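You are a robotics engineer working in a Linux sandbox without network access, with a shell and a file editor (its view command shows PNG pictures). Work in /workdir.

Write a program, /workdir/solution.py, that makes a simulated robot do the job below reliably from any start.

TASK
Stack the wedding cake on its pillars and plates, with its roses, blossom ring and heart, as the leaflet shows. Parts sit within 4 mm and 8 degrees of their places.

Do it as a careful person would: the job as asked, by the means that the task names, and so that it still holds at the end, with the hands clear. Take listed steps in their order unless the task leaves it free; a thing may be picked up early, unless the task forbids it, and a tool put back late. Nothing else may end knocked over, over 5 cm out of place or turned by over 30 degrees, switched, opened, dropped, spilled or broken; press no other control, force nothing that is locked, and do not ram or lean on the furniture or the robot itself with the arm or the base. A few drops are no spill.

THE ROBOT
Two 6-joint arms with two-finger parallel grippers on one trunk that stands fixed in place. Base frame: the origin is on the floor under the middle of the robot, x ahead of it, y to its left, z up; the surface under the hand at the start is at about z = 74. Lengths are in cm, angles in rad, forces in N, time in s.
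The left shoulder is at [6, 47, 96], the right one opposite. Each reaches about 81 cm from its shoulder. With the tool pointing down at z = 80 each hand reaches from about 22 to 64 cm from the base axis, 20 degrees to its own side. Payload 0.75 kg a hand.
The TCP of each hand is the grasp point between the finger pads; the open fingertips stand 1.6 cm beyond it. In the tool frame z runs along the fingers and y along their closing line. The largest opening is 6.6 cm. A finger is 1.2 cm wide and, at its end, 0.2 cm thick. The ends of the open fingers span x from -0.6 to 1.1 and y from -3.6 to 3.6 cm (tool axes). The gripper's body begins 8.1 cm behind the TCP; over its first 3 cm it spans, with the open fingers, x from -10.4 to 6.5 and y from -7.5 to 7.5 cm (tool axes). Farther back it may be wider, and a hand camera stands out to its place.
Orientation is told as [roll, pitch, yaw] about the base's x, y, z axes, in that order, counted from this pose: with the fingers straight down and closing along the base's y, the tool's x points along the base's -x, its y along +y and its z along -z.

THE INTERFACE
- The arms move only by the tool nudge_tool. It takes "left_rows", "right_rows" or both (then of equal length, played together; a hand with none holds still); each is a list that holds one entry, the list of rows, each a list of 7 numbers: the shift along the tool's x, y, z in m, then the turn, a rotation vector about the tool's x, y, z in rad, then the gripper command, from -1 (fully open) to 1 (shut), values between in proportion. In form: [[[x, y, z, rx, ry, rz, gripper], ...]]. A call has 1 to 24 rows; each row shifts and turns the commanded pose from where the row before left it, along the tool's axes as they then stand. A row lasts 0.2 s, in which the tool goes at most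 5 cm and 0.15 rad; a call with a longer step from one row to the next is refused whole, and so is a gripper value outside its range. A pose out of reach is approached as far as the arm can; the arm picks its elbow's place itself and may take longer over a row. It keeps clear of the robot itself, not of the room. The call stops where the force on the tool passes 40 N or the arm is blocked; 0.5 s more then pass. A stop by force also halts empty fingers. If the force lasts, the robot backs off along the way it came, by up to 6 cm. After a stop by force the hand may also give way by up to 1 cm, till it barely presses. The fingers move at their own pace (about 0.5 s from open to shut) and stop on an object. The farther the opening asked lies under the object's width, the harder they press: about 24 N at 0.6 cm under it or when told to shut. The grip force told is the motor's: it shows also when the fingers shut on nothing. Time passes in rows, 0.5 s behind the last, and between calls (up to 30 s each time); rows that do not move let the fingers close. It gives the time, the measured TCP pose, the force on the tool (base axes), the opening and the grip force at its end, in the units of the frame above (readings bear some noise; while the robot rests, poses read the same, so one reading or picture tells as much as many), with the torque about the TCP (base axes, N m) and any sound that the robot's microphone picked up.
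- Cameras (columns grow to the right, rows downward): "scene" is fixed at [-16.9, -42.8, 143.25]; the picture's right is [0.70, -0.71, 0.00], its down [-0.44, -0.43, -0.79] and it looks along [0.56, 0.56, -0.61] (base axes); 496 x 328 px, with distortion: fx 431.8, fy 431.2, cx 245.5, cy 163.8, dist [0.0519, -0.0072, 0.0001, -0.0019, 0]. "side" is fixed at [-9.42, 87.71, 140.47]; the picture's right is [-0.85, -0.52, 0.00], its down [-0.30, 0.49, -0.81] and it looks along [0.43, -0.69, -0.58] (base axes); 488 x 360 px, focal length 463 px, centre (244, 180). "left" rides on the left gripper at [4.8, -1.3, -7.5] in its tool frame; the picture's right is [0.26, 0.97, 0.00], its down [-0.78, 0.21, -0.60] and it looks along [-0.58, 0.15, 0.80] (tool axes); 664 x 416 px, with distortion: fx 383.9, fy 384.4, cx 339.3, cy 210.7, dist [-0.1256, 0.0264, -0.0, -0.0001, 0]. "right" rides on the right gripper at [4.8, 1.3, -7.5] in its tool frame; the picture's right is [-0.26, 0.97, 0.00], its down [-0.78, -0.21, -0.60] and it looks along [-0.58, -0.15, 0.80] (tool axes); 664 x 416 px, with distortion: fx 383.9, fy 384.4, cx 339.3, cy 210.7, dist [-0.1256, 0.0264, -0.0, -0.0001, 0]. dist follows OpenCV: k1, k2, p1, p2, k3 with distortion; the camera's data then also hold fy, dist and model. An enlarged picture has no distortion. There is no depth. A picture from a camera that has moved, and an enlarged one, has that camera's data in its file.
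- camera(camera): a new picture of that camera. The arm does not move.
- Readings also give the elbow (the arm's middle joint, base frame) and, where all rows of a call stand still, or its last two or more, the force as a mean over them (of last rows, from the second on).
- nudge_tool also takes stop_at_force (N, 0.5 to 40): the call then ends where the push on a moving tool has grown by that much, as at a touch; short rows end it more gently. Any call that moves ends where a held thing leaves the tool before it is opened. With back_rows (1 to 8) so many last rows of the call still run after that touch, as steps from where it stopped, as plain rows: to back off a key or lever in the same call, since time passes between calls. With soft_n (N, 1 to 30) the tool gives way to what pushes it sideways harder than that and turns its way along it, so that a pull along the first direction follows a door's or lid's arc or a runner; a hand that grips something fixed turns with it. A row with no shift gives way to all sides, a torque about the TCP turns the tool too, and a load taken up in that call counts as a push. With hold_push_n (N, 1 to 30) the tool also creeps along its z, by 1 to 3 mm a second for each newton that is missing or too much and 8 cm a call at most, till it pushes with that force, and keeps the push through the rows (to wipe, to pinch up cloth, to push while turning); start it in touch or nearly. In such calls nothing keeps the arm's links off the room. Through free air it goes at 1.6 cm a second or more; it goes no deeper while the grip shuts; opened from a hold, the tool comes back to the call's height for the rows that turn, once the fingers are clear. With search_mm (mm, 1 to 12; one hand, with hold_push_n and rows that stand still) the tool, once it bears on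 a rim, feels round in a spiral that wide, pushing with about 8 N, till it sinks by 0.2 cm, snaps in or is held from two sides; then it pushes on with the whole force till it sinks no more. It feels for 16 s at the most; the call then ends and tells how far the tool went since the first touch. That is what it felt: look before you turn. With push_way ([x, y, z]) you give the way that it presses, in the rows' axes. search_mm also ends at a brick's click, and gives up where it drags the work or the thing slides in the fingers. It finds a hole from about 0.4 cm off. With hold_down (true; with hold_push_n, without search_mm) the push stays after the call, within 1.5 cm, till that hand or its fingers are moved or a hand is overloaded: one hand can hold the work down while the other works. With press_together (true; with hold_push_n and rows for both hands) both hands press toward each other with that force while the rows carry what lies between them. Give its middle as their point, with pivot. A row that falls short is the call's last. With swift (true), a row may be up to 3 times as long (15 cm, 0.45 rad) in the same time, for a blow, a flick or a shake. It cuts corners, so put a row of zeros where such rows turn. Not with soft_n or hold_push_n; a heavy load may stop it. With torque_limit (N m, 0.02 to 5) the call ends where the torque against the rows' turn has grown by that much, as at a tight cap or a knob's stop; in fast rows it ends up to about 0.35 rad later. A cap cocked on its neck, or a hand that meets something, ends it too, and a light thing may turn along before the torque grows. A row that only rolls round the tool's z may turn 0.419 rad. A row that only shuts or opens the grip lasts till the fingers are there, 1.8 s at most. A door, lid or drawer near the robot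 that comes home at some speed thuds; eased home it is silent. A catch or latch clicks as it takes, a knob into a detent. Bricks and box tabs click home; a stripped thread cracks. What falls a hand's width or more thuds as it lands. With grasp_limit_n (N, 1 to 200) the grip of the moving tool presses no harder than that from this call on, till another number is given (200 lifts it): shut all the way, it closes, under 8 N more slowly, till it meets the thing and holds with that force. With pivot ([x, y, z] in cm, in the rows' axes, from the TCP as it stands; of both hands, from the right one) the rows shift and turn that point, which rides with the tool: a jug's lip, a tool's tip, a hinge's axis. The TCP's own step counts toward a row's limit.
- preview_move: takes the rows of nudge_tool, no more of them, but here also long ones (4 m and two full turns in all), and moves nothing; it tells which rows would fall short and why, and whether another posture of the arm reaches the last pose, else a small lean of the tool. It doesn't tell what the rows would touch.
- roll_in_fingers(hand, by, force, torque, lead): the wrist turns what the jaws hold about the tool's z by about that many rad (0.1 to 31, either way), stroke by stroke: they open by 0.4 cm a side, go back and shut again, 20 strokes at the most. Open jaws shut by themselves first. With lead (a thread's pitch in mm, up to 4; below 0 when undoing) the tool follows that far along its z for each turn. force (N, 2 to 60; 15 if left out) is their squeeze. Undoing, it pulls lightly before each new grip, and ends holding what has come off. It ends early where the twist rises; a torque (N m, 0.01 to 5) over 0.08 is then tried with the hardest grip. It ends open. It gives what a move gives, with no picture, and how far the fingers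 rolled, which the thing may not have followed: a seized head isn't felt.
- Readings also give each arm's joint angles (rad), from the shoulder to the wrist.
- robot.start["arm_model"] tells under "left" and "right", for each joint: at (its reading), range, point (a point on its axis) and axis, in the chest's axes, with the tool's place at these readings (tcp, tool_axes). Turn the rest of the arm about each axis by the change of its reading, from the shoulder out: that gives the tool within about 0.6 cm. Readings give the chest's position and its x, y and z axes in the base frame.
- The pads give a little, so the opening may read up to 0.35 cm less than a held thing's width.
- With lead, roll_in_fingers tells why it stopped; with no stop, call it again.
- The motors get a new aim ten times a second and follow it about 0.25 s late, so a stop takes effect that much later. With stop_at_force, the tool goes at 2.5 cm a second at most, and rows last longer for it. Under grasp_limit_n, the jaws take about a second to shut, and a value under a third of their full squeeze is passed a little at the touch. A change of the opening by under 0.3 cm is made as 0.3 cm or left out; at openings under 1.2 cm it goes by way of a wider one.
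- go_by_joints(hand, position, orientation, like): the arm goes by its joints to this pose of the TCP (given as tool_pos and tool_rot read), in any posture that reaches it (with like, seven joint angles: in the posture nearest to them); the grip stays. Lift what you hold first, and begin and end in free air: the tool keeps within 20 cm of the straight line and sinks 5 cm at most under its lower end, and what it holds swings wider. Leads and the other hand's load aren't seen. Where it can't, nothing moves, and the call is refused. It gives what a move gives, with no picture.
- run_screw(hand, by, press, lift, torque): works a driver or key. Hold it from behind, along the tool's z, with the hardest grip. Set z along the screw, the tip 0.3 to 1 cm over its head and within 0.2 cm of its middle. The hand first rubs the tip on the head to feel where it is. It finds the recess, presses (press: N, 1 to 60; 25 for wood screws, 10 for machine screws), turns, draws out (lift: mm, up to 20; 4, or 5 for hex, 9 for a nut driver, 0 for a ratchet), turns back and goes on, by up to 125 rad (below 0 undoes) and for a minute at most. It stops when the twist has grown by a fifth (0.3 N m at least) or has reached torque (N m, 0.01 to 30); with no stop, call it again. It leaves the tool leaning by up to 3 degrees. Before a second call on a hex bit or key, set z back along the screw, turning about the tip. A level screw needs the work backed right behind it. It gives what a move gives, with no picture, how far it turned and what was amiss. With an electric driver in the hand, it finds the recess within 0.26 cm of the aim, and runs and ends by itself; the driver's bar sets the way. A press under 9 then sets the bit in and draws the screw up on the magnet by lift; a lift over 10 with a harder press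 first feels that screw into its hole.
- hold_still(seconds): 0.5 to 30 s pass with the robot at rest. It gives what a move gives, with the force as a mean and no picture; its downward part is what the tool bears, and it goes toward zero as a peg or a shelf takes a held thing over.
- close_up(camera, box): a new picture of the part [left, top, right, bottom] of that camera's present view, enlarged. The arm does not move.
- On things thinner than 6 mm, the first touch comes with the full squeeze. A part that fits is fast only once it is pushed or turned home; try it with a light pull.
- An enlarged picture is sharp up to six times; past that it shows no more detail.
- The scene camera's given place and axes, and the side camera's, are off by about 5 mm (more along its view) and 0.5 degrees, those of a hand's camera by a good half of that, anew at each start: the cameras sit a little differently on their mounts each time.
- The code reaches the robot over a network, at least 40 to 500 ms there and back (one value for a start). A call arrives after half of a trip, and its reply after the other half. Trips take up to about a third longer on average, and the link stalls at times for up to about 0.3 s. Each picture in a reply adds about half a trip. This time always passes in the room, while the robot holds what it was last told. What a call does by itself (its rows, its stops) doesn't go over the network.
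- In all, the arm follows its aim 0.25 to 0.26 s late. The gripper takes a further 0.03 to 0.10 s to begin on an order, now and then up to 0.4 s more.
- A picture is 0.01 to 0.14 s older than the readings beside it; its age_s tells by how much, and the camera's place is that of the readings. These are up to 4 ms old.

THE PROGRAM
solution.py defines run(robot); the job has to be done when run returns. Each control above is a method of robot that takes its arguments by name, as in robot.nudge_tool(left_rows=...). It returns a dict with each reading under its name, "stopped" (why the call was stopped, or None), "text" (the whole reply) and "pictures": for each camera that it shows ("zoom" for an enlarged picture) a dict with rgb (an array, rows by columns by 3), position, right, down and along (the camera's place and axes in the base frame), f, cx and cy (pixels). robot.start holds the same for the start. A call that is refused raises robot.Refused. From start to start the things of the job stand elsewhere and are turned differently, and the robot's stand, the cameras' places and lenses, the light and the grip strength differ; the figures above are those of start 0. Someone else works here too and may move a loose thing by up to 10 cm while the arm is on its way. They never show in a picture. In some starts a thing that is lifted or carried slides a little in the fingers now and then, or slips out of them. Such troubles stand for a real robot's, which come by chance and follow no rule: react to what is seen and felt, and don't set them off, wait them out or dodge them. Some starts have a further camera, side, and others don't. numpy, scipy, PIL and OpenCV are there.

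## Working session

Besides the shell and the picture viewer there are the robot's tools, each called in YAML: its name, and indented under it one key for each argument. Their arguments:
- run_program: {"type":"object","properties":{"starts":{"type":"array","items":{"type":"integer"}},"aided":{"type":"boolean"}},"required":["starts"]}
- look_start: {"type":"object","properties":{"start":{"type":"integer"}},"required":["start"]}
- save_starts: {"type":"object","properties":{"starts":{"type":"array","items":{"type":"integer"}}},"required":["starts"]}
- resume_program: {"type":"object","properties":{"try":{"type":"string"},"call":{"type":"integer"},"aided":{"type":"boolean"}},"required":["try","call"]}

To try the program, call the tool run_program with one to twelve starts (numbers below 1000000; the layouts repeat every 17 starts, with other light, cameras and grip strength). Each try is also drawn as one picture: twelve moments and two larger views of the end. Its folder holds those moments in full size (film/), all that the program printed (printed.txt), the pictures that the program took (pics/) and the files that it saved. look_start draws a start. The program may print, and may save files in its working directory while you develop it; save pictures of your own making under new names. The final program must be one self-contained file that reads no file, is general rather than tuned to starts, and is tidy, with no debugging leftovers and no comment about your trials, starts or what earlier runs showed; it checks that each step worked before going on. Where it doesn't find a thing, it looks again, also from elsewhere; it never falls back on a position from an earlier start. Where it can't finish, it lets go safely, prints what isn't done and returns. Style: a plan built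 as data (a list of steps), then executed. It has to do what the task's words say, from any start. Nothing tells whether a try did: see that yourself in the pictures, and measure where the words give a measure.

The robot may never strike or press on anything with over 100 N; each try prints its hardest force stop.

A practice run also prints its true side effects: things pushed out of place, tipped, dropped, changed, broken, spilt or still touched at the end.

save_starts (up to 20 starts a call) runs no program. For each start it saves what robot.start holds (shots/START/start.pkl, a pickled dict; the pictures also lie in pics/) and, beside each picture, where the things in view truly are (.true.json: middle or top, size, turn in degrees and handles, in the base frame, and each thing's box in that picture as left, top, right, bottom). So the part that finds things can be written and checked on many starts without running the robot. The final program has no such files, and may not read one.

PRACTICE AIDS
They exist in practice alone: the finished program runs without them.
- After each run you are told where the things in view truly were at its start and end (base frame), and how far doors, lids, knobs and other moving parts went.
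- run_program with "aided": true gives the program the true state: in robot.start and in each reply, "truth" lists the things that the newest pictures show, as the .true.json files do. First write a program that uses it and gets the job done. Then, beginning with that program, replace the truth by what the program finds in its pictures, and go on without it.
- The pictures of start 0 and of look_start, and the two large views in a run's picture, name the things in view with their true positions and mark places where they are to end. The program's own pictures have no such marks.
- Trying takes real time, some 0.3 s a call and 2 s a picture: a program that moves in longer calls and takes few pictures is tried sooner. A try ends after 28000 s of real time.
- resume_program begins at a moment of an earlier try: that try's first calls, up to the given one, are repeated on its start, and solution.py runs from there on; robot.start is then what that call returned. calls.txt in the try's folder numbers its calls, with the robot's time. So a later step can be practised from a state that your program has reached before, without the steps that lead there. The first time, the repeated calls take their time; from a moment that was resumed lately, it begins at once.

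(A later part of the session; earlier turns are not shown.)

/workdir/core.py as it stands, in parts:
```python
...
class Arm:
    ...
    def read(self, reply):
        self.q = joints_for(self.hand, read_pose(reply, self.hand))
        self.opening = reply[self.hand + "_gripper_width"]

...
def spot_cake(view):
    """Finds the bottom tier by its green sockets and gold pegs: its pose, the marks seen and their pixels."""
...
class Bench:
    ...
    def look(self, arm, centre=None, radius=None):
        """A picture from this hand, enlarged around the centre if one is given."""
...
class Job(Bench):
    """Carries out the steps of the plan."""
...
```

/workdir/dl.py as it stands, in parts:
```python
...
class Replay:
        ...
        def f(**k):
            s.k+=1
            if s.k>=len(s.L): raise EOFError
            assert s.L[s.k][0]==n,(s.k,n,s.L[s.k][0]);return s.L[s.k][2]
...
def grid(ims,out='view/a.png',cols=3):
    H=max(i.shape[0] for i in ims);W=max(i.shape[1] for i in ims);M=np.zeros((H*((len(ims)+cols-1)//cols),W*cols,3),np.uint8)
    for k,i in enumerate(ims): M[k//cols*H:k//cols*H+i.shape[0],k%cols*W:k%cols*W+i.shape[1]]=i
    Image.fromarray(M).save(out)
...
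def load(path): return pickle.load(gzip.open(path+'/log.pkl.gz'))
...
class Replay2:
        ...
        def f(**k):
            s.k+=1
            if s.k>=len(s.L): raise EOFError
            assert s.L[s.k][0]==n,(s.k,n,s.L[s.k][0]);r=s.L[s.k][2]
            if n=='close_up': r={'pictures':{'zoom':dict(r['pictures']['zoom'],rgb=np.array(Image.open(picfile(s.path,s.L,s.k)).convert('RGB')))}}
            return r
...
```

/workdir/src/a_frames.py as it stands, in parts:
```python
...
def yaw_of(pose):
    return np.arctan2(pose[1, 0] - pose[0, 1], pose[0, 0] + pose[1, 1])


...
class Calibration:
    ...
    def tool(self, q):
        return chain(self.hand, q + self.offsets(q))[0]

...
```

run_program:
  starts: [2,3,4,5,7,9,10]

```text
start 2: the program ran to its end; ended at 136 s after 60 calls; force stops 0; side effects: none; picture: runs/018_start2/film.png
truly, at the start (base frame, cm): bottom cake tier middle [36.7, 5.1, 78.1], turned -91.0 degrees; pink sugar rose middle [52.0, 21.5, 75.0], turned 179.0 degrees; pink sugar rose middle [35.6, -11.3, 76.4], turned -90.0 degrees; pink sugar rose middle [35.8, 26.8, 76.4], turned -90.0 degrees; pink sugar rose middle [35.6, -16.5, 76.4], turned -90.0 degrees; red sugar rose middle [30.2, 21.5, 76.6], turned -90.0 degrees; long pillar middle [46.0, 21.6, 77.9], turned -90.0 degrees; long pillar middle [44.5, -10.6, 77.9], turned 173.0 degrees; long pillar middle [46.0, 26.8, 77.9], turned -90.0 degrees; long pillar middle [45.3, -14.5, 77.9], turned -97.0 degrees; large separator plate middle [33.2, -27.1, 76.5], turned -90.0 degrees; middle cake tier middle [46.2, 38.1, 78.0], turned 168.0 degrees; red sugar rose middle [30.0, -11.3, 76.6], turned -90.0 degrees; short pillar middle [41.0, 21.6, 77.1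], turned -90.0 degrees; short pillar middle [40.8, -11.3, 77.1], turned -90.0 degrees; short pillar middle [41.0, 25.3, 77.1], turned -117.0 degrees
truly, at the end (base frame, cm): bottom cake tier middle [31.3, 3.2, 78.1], turned -92.0 degrees; pink sugar rose middle [52.0, 21.5, 75.0], turned 179.0 degrees; pink sugar rose middle [35.6, -11.3, 76.4], turned -90.0 degrees; pink sugar rose middle [35.8, 26.8, 76.4], turned -90.0 degrees; pink sugar rose middle [35.6, -16.5, 76.4], turned -90.0 degrees; red sugar rose middle [30.2, 21.5, 76.6], turned -90.0 degrees; long pillar middle [46.0, 21.6, 77.9], turned -90.0 degrees; long pillar middle [44.5, -10.6, 77.9], turned 173.0 degrees; long pillar middle [46.0, 26.8, 77.9], turned -90.0 degrees; long pillar middle [45.3, -14.5, 77.9], turned -97.0 degrees; large separator plate middle [33.2, -27.1, 76.5], turned -90.0 degrees; middle cake tier middle [46.2, 38.1, 78.0], turned 168.0 degrees; red sugar rose middle [30.0, -11.3, 76.6], turned -90.0 degrees; short pillar middle [41.0, 21.6, 77.1], turned -90.0 degrees; short pillar middle [40.8, -11.3, 77.1], turned -90.0 degrees; short pillar middle [41.0, 25.3, 77.1], turned -117.0 degrees
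Traceback (most recent call last):
  File "solution.py", line 2038, in run
    J.survey();WORK[0]=1;note('SURVEY missing',J.missing());pickle.dump((J.things,{h:(a.calibration,a.balance) for h,a in J.arms.items()}),open('survey.pkl','wb'))
    ~~~~~~~~^^
  File "solution.py", line 1576, in survey
    self.find_furniture(views)
    ~~~~~~~~~~~~~~~~~~~^^^^^^^
  File "solution.py", line 1541, in find_furniture
    raise Trouble(f"the {kind} was not found")
<run_path>.Trouble: the right tray was not found

stacked 0 59 s cpu 3 MB 162 pics 26 calls 61 t 136.3

start 3: the program ran to its end; ended at 87 s after 37 calls; force stops 0; side effects: none; picture: runs/018_start3/film.png
truly, at the start (base frame, cm): bottom cake tier middle [34.7, 10.6, 78.1], turned -89.0 degrees; pink sugar rose middle [30.6, 26.3, 76.4], turned -90.0 degrees; pink sugar rose middle [30.6, -6.3, 76.4], turned -90.0 degrees; pink sugar rose middle [30.6, 31.5, 76.4], turned -90.0 degrees; pink sugar rose middle [30.6, -11.5, 76.4], turned -90.0 degrees; red sugar rose middle [25.0, 26.3, 76.6], turned -90.0 degrees; long pillar middle [40.8, 26.3, 77.9], turned -90.0 degrees; long pillar middle [42.6, -4.1, 77.9], turned 5.0 degrees; long pillar middle [48.6, 26.8, 74.9], turned -90.0 degrees; long pillar middle [40.8, -11.5, 77.9], turned -90.0 degrees; large separator plate middle [28.2, -22.1, 76.5], turned -90.0 degrees; middle cake tier middle [45.4, 47.9, 78.0], turned -129.0 degrees; red sugar rose middle [25.0, -6.3, 76.6], turned -90.0 degrees; short pillar middle [35.8, 26.3, 77.1], turned -90.0 degrees; short pillar middle [37.7, -6.2, 77.1], turned -163.0 degrees; short pillar middle [33.9, 35.6, 77.1], turned -16.0 degrees
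truly, at the end (base frame, cm): bottom cake tier middle [34.7, 10.6, 78.1], turned -89.0 degrees; pink sugar rose middle [30.6, 26.3, 76.4], turned -90.0 degrees; pink sugar rose middle [30.6, -6.3, 76.4], turned -90.0 degrees; pink sugar rose middle [30.6, 31.5, 76.4], turned -90.0 degrees; pink sugar rose middle [30.6, -11.5, 76.4], turned -90.0 degrees; red sugar rose middle [25.0, 26.3, 76.6], turned -90.0 degrees; long pillar middle [40.8, 26.3, 77.9], turned -90.0 degrees; long pillar middle [42.6, -4.1, 77.9], turned 5.0 degrees; long pillar middle [48.6, 26.8, 74.9], turned -90.0 degrees; long pillar middle [40.8, -11.5, 77.9], turned -90.0 degrees; large separator plate middle [28.2, -22.1, 76.5], turned -90.0 degrees; middle cake tier middle [45.4, 47.9, 78.0], turned -129.0 degrees; red sugar rose middle [25.0, -6.3, 76.6], turned -90.0 degrees; short pillar middle [35.8, 26.3, 77.1], turned -90.0 degrees; short pillar middle [37.7, -6.2, 77.1], turned -163.0 degrees; short pillar middle [33.9, 35.6, 77.1], turned -16.0 degrees
Traceback (most recent call last):
  File "solution.py", line 2038, in run
    J.survey();WORK[0]=1;note('SURVEY missing',J.missing());pickle.dump((J.things,{h:(a.calibration,a.balance) for h,a in J.arms.items()}),open('survey.pkl','wb'))
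    ~~~~~~~~^^
  File "solution.py", line 1574, in survey
    views += self.calibrate(arm)
             ~~~~~~~~~~~~~~^^^^^
  File "solution.py", line 1500, in calibrate
    raise Trouble(f"the {arm.hand} hand's camera does not find the bottom tier")
<run_path>.Trouble: the right hand's camera does not find the bottom tier

stacked 0 39 s cpu 2 MB 142 pics 16 calls 38 t 86.8

start 4: the program ran to its end; ended at 880 s after 407 calls; force stops 0; side effects: wd long3 is still touched; picture: runs/018_start4/film.png
truly, at the start (base frame, cm): bottom cake tier middle [33.0, 10.0, 78.1], turned -90.0 degrees; pink sugar rose middle [28.9, 34.6, 76.4], turned -75.0 degrees; pink sugar rose middle [31.5, -4.6, 76.4], turned 9.0 degrees; pink sugar rose middle [35.0, 36.6, 76.4], turned 3.0 degrees; pink sugar rose middle [29.4, -11.6, 76.4], turned -97.0 degrees; red sugar rose middle [24.6, 26.3, 76.6], turned -89.0 degrees; long pillar middle [40.4, 26.7, 77.9], turned -89.0 degrees; long pillar middle [44.7, -2.2, 74.9], turned 164.0 degrees; long pillar middle [39.9, 34.8, 77.9], turned 63.0 degrees; long pillar middle [33.7, -9.3, 77.9], turned -120.0 degrees; large separator plate middle [25.7, -21.8, 76.5], turned -97.0 degrees; middle cake tier middle [38.4, 48.2, 78.0], turned 92.0 degrees; red sugar rose middle [24.5, -5.8, 76.6], turned -97.0 degrees; short pillar middle [43.8, 24.5, 77.1], turned -119.0 degrees; short pillar middle [36.9, -5.2, 77.1], turned 113.0 degrees; short pillar middle [35.2, 31.8, 77.1], turned -89.0 degrees
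truly, at the end (base frame, cm): bottom cake tier middle [33.0, 10.0, 78.1], turned -90.0 degrees; pink sugar rose middle [40.2, 10.0, 82.1], turned -59.0 degrees; pink sugar rose middle [33.0, 2.8, 82.1], turned 9.0 degrees; pink sugar rose middle [33.0, 17.2, 82.1], turned -42.0 degrees; pink sugar rose middle [25.8, 10.1, 82.1], turned -81.0 degrees; red sugar rose middle [24.5, 26.3, 76.6], turned -89.0 degrees; long pillar middle [36.7, 13.6, 83.6], turned -88.0 degrees; long pillar middle [44.7, -2.2, 74.9], turned 164.0 degrees; long pillar middle [39.9, 34.8, 77.9], turned 63.0 degrees; long pillar middle [36.8, 6.1, 84.9], turned -132.0 degrees; large separator plate middle [25.6, -21.9, 76.5], turned -97.0 degrees; middle cake tier middle [38.4, 48.1, 78.0], turned 92.0 degrees; red sugar rose middle [33.0, 10.0, 82.9], turned -113.0 degrees; short pillar middle [43.8, 24.5, 77.1], turned -120.0 degrees; short pillar middle [36.8, -5.2, 77.1], turned 113.0 degrees; short pillar middle [35.2, 31.8, 77.1], turned -89.0 degrees
Traceback (most recent call last):
  File "solution.py", line 2039, in run
    for st in PLAN[:NSTEPS]: J.perform(st);dump(J)
                             ~~~~~~~~~^^^^
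  File "solution.py", line 1978, in perform
    self.advance(step, self.free_spots(step))
    ~~~~~~~~~~~~^^^^^^^^^^^^^^^^^^^^^^^^^^^^^
  File "solution.py", line 1957, in advance
    self.place(handling, step)
    ~~~~~~~~~~^^^^^^^^^^^^^^^^
  File "solution.py", line 1942, in place
    raise Trouble(f"a part of {step.name} would not go into its seat")
<run_path>.Trouble: a part of the long pillars would not go into its seat

stacked 6 514 s cpu 61 MB 244 pics 146 calls 408 t 879.2

start 5: the program ran to its end; ended at 916 s after 393 calls; force stops 0; side effects: wd red1 is still touched; picture: runs/018_start5/film.png
truly, at the start (base frame, cm): bottom cake tier middle [33.0, 10.0, 78.1], turned -90.0 degrees; pink sugar rose middle [30.8, 28.8, 76.4], turned -95.0 degrees; pink sugar rose middle [30.6, -6.3, 76.4], turned -90.0 degrees; pink sugar rose middle [33.2, 33.7, 75.8], turned -172.0 degrees; pink sugar rose middle [30.6, -11.5, 76.4], turned -90.0 degrees; red sugar rose middle [25.2, 29.3, 76.6], turned -95.0 degrees; long pillar middle [41.0, 28.0, 77.9], turned -95.0 degrees; long pillar middle [39.1, -4.3, 77.9], turned -170.0 degrees; long pillar middle [41.4, 33.1, 77.9], turned -95.0 degrees; long pillar middle [39.6, -12.6, 77.9], turned 16.0 degrees; large separator plate middle [28.2, -22.1, 76.5], turned -90.0 degrees; middle cake tier middle [41.0, 45.5, 78.0], turned 174.0 degrees; red sugar rose middle [25.0, -6.3, 76.6], turned -90.0 degrees; short pillar middle [34.6, 26.8, 77.1], turned 98.0 degrees; short pillar middle [49.0, -4.7, 74.9], turned 139.0 degrees; short pillar middle [36.4, 33.6, 77.1], turned -95.0 degrees
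truly, at the end (base frame, cm): bottom cake tier middle [33.0, 9.9, 78.1], turned -90.0 degrees; pink sugar rose middle [40.2, 9.9, 82.1], turned -107.0 degrees; pink sugar rose middle [33.1, 2.7, 82.1], turned -76.0 degrees; pink sugar rose middle [32.9, 17.1, 82.1], turned -167.0 degrees; pink sugar rose middle [25.8, 9.9, 82.1], turned -61.0 degrees; red sugar rose middle [25.4, 29.1, 76.6], turned -94.0 degrees; long pillar middle [41.1, 27.9, 77.9], turned -94.0 degrees; long pillar middle [39.0, -4.5, 77.9], turned -169.0 degrees; long pillar middle [41.5, 33.1, 77.9], turned -94.0 degrees; long pillar middle [39.6, -12.8, 77.9], turned 16.0 degrees; large separator plate middle [28.2, -22.4, 76.5], turned -90.0 degrees; middle cake tier middle [41.1, 45.4, 78.0], turned 174.0 degrees; red sugar rose middle [32.9, 9.7, 85.4], turned -108.0 degrees; short pillar middle [34.8, 26.7, 77.1], turned 99.0 degrees; short pillar middle [49.0, -4.7, 74.9], turned 139.0 degrees; short pillar middle [36.5, 33.5, 77.1], turned -94.0 degrees
Traceback (most recent call last):
  File "solution.py", line 2039, in run
    for st in PLAN[:NSTEPS]: J.perform(st);dump(J)
                             ~~~~~~~~~^^^^
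  File "solution.py", line 1978, in perform
    self.advance(step, self.free_spots(step))
    ~~~~~~~~~~~~^^^^^^^^^^^^^^^^^^^^^^^^^^^^^
  File "solution.py", line 1957, in advance
    self.place(handling, step)
    ~~~~~~~~~~^^^^^^^^^^^^^^^^
  File "solution.py", line 1942, in place
    raise Trouble(f"a part of {step.name} would not go into its seat")
<run_path>.Trouble: a part of the lower red rose would not go into its seat

stacked 4 528 s cpu 45 MB 207 pics 143 calls 394 t 915.6

start 7: the program ran to its end; ended at 1204 s after 552 calls; force stops 0; side effects: wd red0 is still touched; picture: runs/018_start7/film.png
truly, at the start (base frame, cm): bottom cake tier middle [34.3, 5.0, 78.1], turned -90.0 degrees; pink sugar rose middle [36.1, 31.0, 76.4], turned 172.0 degrees; pink sugar rose middle [40.7, -9.2, 76.4], turned 6.0 degrees; pink sugar rose middle [30.6, 26.5, 76.4], turned -90.0 degrees; pink sugar rose middle [30.6, -16.5, 76.4], turned -90.0 degrees; red sugar rose middle [26.2, 20.0, 76.6], turned -106.0 degrees; long pillar middle [43.4, 21.4, 77.9], turned 127.0 degrees; long pillar middle [45.2, -9.5, 77.9], turned 163.0 degrees; long pillar middle [40.7, 29.5, 77.9], turned 179.0 degrees; long pillar middle [40.8, -16.5, 77.9], turned -90.0 degrees; large separator plate middle [28.2, -27.1, 76.5], turned -90.0 degrees; middle cake tier middle [41.6, 45.3, 78.0], turned -62.0 degrees; red sugar rose middle [25.0, -11.3, 76.6], turned -90.0 degrees; short pillar middle [35.8, 21.3, 77.1], turned -90.0 degrees; short pillar middle [35.8, -11.3, 77.1], turned -90.0 degrees; short pillar middle [34.4, 25.2, 77.1], turned -106.0 degrees
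truly, at the end (base frame, cm): bottom cake tier middle [34.3, 5.0, 78.1], turned -90.0 degrees; pink sugar rose middle [34.2, -2.2, 82.1], turned 157.0 degrees; pink sugar rose middle [41.5, 4.9, 82.1], turned 31.0 degrees; pink sugar rose middle [34.3, 12.1, 82.1], turned -104.0 degrees; pink sugar rose middle [27.0, 5.0, 82.1], turned -57.0 degrees; red sugar rose middle [34.2, 5.3, 96.8], turned -93.0 degrees; long pillar middle [38.0, 8.7, 83.6], turned 96.0 degrees; long pillar middle [30.6, 1.3, 83.6], turned -171.0 degrees; long pillar middle [30.6, 8.8, 83.6], turned -170.0 degrees; long pillar middle [38.0, 1.4, 83.6], turned -29.0 degrees; large separator plate middle [34.3, 5.1, 87.7], turned 0.0 degrees; middle cake tier middle [34.3, 5.2, 90.3], turned -91.0 degrees; red sugar rose middle [34.2, 5.0, 82.9], turned -105.0 degrees; short pillar middle [35.8, 21.3, 77.1], turned -90.0 degrees; short pillar middle [35.8, -11.2, 77.1], turned -90.0 degrees; short pillar middle [34.4, 25.2, 77.1], turned -106.0 degrees
Traceback (most recent call last):
  File "solution.py", line 2039, in run
    for st in PLAN[:NSTEPS]: J.perform(st);dump(J)
                             ~~~~~~~~~^^^^
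  File "solution.py", line 1978, in perform
    self.advance(step, self.free_spots(step))
    ~~~~~~~~~~~~^^^^^^^^^^^^^^^^^^^^^^^^^^^^^
  File "solution.py", line 1957, in advance
    self.place(handling, step)
    ~~~~~~~~~~^^^^^^^^^^^^^^^^
  File "solution.py", line 1942, in place
    raise Trouble(f"a part of {step.name} would not go into its seat")
<run_path>.Trouble: a part of the upper red rose would not go into its seat

stacked 11 664 s cpu 79 MB 323 pics 186 calls 553 t 1203.8

start 9: the program ran to its end; ended at 77 s after 35 calls; force stops 0; side effects: none; picture: runs/018_start9/film.png
truly, at the start (base frame, cm): bottom cake tier middle [38.0, 15.0, 78.1], turned -90.0 degrees; pink sugar rose middle [35.6, 31.3, 76.4], turned -90.0 degrees; pink sugar rose middle [35.4, -1.3, 76.4], turned -89.0 degrees; pink sugar rose middle [35.6, 36.5, 76.4], turned -90.0 degrees; pink sugar rose middle [35.5, -6.5, 76.4], turned -89.0 degrees; red sugar rose middle [30.0, 31.3, 76.6], turned -90.0 degrees; long pillar middle [51.5, 31.0, 77.1], turned 55.0 degrees; long pillar middle [49.7, -0.3, 77.9], turned -173.0 degrees; long pillar middle [45.8, 36.5, 77.9], turned -90.0 degrees; long pillar middle [45.7, -6.4, 77.9], turned -89.0 degrees; large separator plate middle [33.2, -17.2, 76.5], turned -89.0 degrees; middle cake tier middle [47.8, 53.1, 78.0], turned 118.0 degrees; red sugar rose middle [29.8, -1.4, 76.6], turned -89.0 degrees; short pillar middle [41.8, 26.6, 75.6], turned 179.0 degrees; short pillar middle [40.6, -1.3, 77.1], turned -89.0 degrees; short pillar middle [40.8, 36.5, 77.1], turned -90.0 degrees
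truly, at the end (base frame, cm): bottom cake tier middle [38.0, 15.0, 78.1], turned -90.0 degrees; pink sugar rose middle [35.6, 31.3, 76.4], turned -90.0 degrees; pink sugar rose middle [35.4, -1.3, 76.4], turned -89.0 degrees; pink sugar rose middle [35.6, 36.5, 76.4], turned -90.0 degrees; pink sugar rose middle [35.5, -6.5, 76.4], turned -89.0 degrees; red sugar rose middle [30.0, 31.3, 76.6], turned -90.0 degrees; long pillar middle [51.5, 31.0, 77.1], turned 55.0 degrees; long pillar middle [49.7, -0.3, 77.9], turned -173.0 degrees; long pillar middle [45.8, 36.5, 77.9], turned -90.0 degrees; long pillar middle [45.7, -6.4, 77.9], turned -89.0 degrees; large separator plate middle [33.2, -17.2, 76.5], turned -89.0 degrees; middle cake tier middle [47.8, 53.1, 78.0], turned 118.0 degrees; red sugar rose middle [29.8, -1.4, 76.6], turned -89.0 degrees; short pillar middle [41.8, 26.6, 75.6], turned 179.0 degrees; short pillar middle [40.6, -1.3, 77.1], turned -89.0 degrees; short pillar middle [40.8, 36.5, 77.1], turned -90.0 degrees
Traceback (most recent call last):
  File "solution.py", line 2038, in run
    J.survey();WORK[0]=1;note('SURVEY missing',J.missing());pickle.dump((J.things,{h:(a.calibration,a.balance) for h,a in J.arms.items()}),open('survey.pkl','wb'))
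    ~~~~~~~~^^
  File "solution.py", line 1574, in survey
    views += self.calibrate(arm)
             ~~~~~~~~~~~~~~^^^^^
  File "solution.py", line 1500, in calibrate
    raise Trouble(f"the {arm.hand} hand's camera does not find the bottom tier")
<run_path>.Trouble: the right hand's camera does not find the bottom tier

stacked 0 34 s cpu 2 MB 142 pics 15 calls 36 t 76.4

start 10: the program ran to its end; ended at 564 s after 266 calls; force stops 0; side effects: wd red1 is still touched; picture: runs/018_start10/film.png
truly, at the start (base frame, cm): bottom cake tier middle [40.6, 5.2, 78.1], turned -86.0 degrees; pink sugar rose middle [35.0, 22.4, 76.4], turned -90.0 degrees; pink sugar rose middle [35.6, -11.3, 76.4], turned -90.0 degrees; pink sugar rose middle [35.0, 27.6, 76.4], turned -90.0 degrees; pink sugar rose middle [33.3, -16.0, 75.8], turned 50.0 degrees; red sugar rose middle [40.2, 23.6, 76.6], turned -112.0 degrees; long pillar middle [45.2, 22.5, 77.9], turned -90.0 degrees; long pillar middle [45.8, -11.3, 77.9], turned -90.0 degrees; long pillar middle [45.2, 27.7, 77.9], turned -90.0 degrees; long pillar middle [45.8, -16.5, 77.9], turned -90.0 degrees; large separator plate middle [33.2, -27.1, 76.5], turned -90.0 degrees; middle cake tier middle [51.4, 43.9, 77.8], turned 138.0 degrees; red sugar rose middle [30.0, -11.3, 76.6], turned -90.0 degrees; short pillar middle [39.1, 34.1, 77.1], turned 111.0 degrees; short pillar middle [50.0, -10.8, 77.1], turned 54.0 degrees; short pillar middle [38.7, 40.3, 77.1], turned -150.0 degrees
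truly, at the end (base frame, cm): bottom cake tier middle [40.6, 5.2, 78.1], turned -86.0 degrees; pink sugar rose middle [47.7, 5.7, 82.1], turned -103.0 degrees; pink sugar rose middle [33.4, 4.6, 82.1], turned -90.0 degrees; pink sugar rose middle [40.1, 12.4, 82.1], turned -104.0 degrees; pink sugar rose middle [41.1, -2.0, 82.1], turned -37.0 degrees; red sugar rose middle [40.2, 23.6, 76.6], turned -112.0 degrees; long pillar middle [45.2, 22.5, 77.9], turned -90.0 degrees; long pillar middle [45.8, -11.3, 77.9], turned -90.0 degrees; long pillar middle [45.2, 27.7, 77.9], turned -90.0 degrees; long pillar middle [45.8, -16.5, 77.9], turned -90.0 degrees; large separator plate middle [33.2, -27.1, 76.5], turned -90.0 degrees; middle cake tier middle [51.4, 43.9, 77.8], turned 138.0 degrees; red sugar rose middle [40.2, 5.0, 86.1], turned -134.0 degrees; short pillar middle [39.1, 34.2, 77.1], turned 111.0 degrees; short pillar middle [50.0, -10.8, 77.1], turned 54.0 degrees; short pillar middle [38.7, 40.4, 77.1], turned -150.0 degrees
dvance(step, self.free_spots(step))
    ~~~~~~~~~~~~^^^^^^^^^^^^^^^^^^^^^^^^^^^^^
  File "solution.py", line 1957, in advance
    self.place(handling, step)
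    ~~~~~~~~~~^^^^^^^^^^^^^^^^
  File "solution.py", line 1938, in place
    if self.line_up(handling, step, self.bring(handling, step)) and self.lower(handling, step):
                                    ~~~~~~~~~~^^^^^^^^^^^^^^^^
  File "solution.py", line 1885, in bring
    self.travel(watcher, watcher.calibration.joints(tool))
    ~~~~~~~~~~~^^^^^^^^^^^^^^^^^^^^^^^^^^^^^^^^^^^^^^^^^^^
  File "solution.py", line 1449, in travel
    raise Trouble(f"the {arm.hand} arm has no clear way")
<run_path>.Trouble: the left arm has no clear way

stacked 4 337 s cpu 44 MB 206 pics 93 calls 267 t 563.9
```

```bash
cd /workdir; python3 -c "
from dl import *
import glob
ims=[]
for s in (3,9,2):
    F=sorted(glob.glob(f'runs/018_start{s}/pics/*_zoom.png'))
    F=F[:8] if s==2 else F[-2:]
    ims+=[np.array(Image.open(f).convert('RGB').resize((332,208))) for f in F]
    L=load(f'runs/018_start{s}')[0];print(s,[(i,k['camera'][0]) for i,(n,k,r) in enumerate(L) if n=='close_up'])
grid(ims,cols=4)"
```

```text
3 [(2, 'l'), (4, 'l'), (6, 'l'), (9, 'l'), (11, 'l'), (13, 'l'), (15, 'l'), (18, 'l'), (21, 'l'), (24, 'l'), (26, 'l'), (29, 'l'), (31, 'l'), (33, 'l'), (35, 'r'), (37, 'r')]
9 [(2, 'l'), (4, 'l'), (6, 'l'), (8, 'l'), (11, 'l'), (13, 'l'), (15, 'l'), (18, 'l'), (20, 'l'), (23, 'l'), (25, 'l'), (28, 'l'), (31, 'l'), (33, 'l'), (35, 'r')]
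2 [(2, 'l'), (4, 'l'), (6, 'l'), (8, 'l'), (11, 'l'), (13, 'l'), (15, 'l'), (18, 'l'), (20, 'l'), (23, 'l'), (25, 'l'), (27, 'l'), (31, 'l'), (33, 'l'), (35, 'r'), (37, 'r'), (39, 'r'), (41, 'r'), (43, 'r'), (46, 'r'), (48, 'r'), (51, 'r'), (53, 'r'), (55, 'r'), (57, 'r'), (60, 'r')]
```

View /workdir/view/a.png

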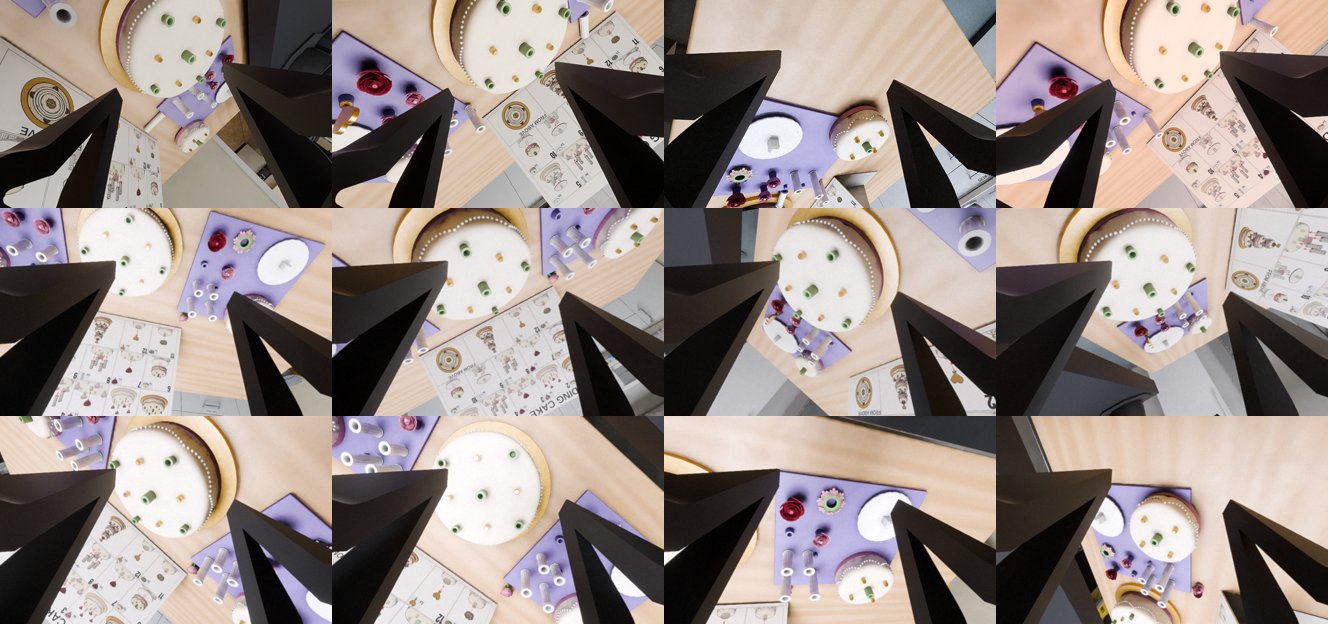

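```bash
cd /workdir; cat > t22.py <<'E'
from dl import *
R=Replay2(sys.argv[1]);B=Job(R)
for i,(n,k,r) in enumerate(R.L):
    if n=='close_up':
        a=B.arms[k['camera']];R.k=i-1;v=B.look(a);f=spot_cake(v)
        print(i,a.hand[0],'t',t,'tcp',a.tool()[:3,3],f and (f[0][:2,3],round(np.degrees(yaw_of(f[0]))),len(f[1])))
    elif 't' in r:
        t=r['t']
        for a in B.arms.values(): a.read(r)
E
python3 t22.py runs/018_start2; grep -v "fit#" runs/018_start5/notes.txt | sed 's/  */ /g' | awk '/PICK red/{p=1} p' | head -42 | cut -c1-120
```

```text
2 l t 2.0 tcp [ 26.92  12.   105.07] (array([36.58,  5.15]), 0, 8)
4 l t 4.6 tcp [23.98  5.69 93.73] (array([36.88,  5.47]), -1, 9)
6 l t 9.1 tcp [41.62 18.09 92.34] (array([36.88,  4.67]), 1, 9)
8 l t 13.1 tcp [37.03 17.79 93.77] (array([37.02,  4.27]), -1, 9)
11 l t 20.5 tcp [23.72 10.12 92.46] (array([36.73,  5.39]), 0, 9)
13 l t 23.5 tcp [32.13  7.83 98.05] (array([36.58,  5.19]), 0, 9)
15 l t 26.9 tcp [21.83 23.47 92.37] None
18 l t 34.6 tcp [54.28 50.66 93.51] None
20 l t 38.3 tcp [33.67 58.49 88.86] None
23 l t 48.0 tcp [25.79 10.6  89.63] None
25 l t 50.8 tcp [42.01 20.22 89.44] None
27 l t 56.2 tcp [49.6  48.44 89.45] None
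31 l t 68.7 tcp [26.96 39.74 89.81] None
33 l t 72.7 tcp [23.22 43.39 93.49] None
35 r t 76.5 tcp [42.22 -8.01 92.36] (array([32.01,  2.2 ]), -2, 9)
37 r t 81.8 tcp [24.44  7.03 94.07] (array([32.08,  3.92]), -2, 8)
39 r t 85.4 tcp [23.9  -0.3  92.53] (array([31.49,  4.49]), -1, 9)
41 r t 90.8 tcp [35.06 -7.49 94.43] (array([31.31,  3.23]), -1, 6)
43 r t 95.8 tcp [ 18.35 -16.73  91.66] None
46 r t 102.6 tcp [ 41.64 -40.05  88.46] None
48 r t 105.2 tcp [ 30.56 -41.75  96.13] None
51 r t 113.7 tcp [21.39 -3.28 89.29] None
53 r t 117.1 tcp [ 42.42 -17.05  91.91] None
55 r t 122.3 tcp [ 23.04 -32.15  87.53] None
57 r t 128.0 tcp [ 44.37 -35.83  90.33] None
60 r t 136.3 tcp [19.22 -6.62 90.28] None
239 PICK red right [24.85 -6.79 74.77] lean 0 tilt 30 spot 0 gap 1.6 cost -2.0
243 glide [ 0.31 1.46 -1.1 -0.14 -0. -0.05]
245 settle 3 [ 0.15 -1.09 0.42]
246 glide [-0.64 -0.9 -1.18 -0.13 0.01 0. ]
247 shut 3.2
248 glide [-0.55 0.78 1.7 0.4 0. 0.15]
255 regain 0.56 slid [ 2.28 0.98 -2.85] [-1.93 0.96 -3.27]
257 settle 2 [ 0.4 -0.34 -1.16]
259 observe 0.54 [-0.87 -2.41 15.41 -0.37 -0.05 0. ]
261 settle 2 [0.31 0.24 0.08]
263 observe 0.56 [-0.7 -1.47 16.66 -0.34 0.19 0. ]
267 settle 4 [-0.63 0.83 0.4 ]
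269 observe 0.54 [-1.78 -1.19 16.66 -0.19 -0. 0. ]
270 settle 1 [-0.35 -0.37 -1.54]
272 observe 0.55 [-1.81 -1.6 15.1 0.3 0.39 -0. ]
276 settle 4 [ 0.57 -0.04 1.77]
278 observe 0.55 [-0.82 -2.06 18.68 -0. -0.57 -0. ]
278 NOT LINED UP
287 regain 0.57 slid [0.02 1.03 0.23] [-1.81 -1.4 -4.36]
288 settle 1 [ 0.1 -0.27 0.19]
290 observe 0.57 [-1. -2.02 17.01 -0.67 -0.11 -0. ]
294 settle 4 [0.09 0.93 1.19]
296 observe 0.56 [-1.32 -1.24 18.17 0.07 -0.1 -0. ]
300 settle 4 [-0.54 0.71 0.88]
302 observe 0.56 [-2.13 -0.5 17.24 -0.1 -0.11 -0. ]
304 settle 2 [-0.09 -0.17 -0.14]
306 observe 0.57 [-1.17 -1.95 16.48 0.08 -0.16 0. ]
310 settle 4 [-1.34 -0.11 -1.58]
312 observe 0.55 [-2.5 -1.54 14.91 -0.1 0.14 0. ]
312 NOT LINED UP
324 regain 0.54 slid [-0.72 0.4 1.14] [-1.17 0.18 -1.7 ]
328 settle 4 [ 0.22 -0.33 -3.04]
330 observe 0.55 [-0.88 -2.5 13.98 0.49 -0.23 -0. ]
334 settle 4 [ 0.69 0.02 -0.8 ]
336 observe 0.56 [-1.12 -1.26 15.89 0.25 -0.36 -0. ]
338 settle 2 [ 0.46 -0.04 -0.25]
340 observe 0.56 [-0.27 -1.6 16.69 -0.21 -0.09 0. ]
344 settle 4 [1.4 1.55 3.03]
346 observe 0.55 [-0.71 0.23 19.05 -0.26 -0.44 0. ]
347 glide [-1.91 -0.25 -6.08 -0.2 -0.08 0.19]
349 regain 0.40 slid [-4.56 -1.52 8.46] [ -1.15 -15.62 0.63]
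349 observe 0.40 [ 0.44 13.61 1.07 15.6 0.69 -0. ]
```

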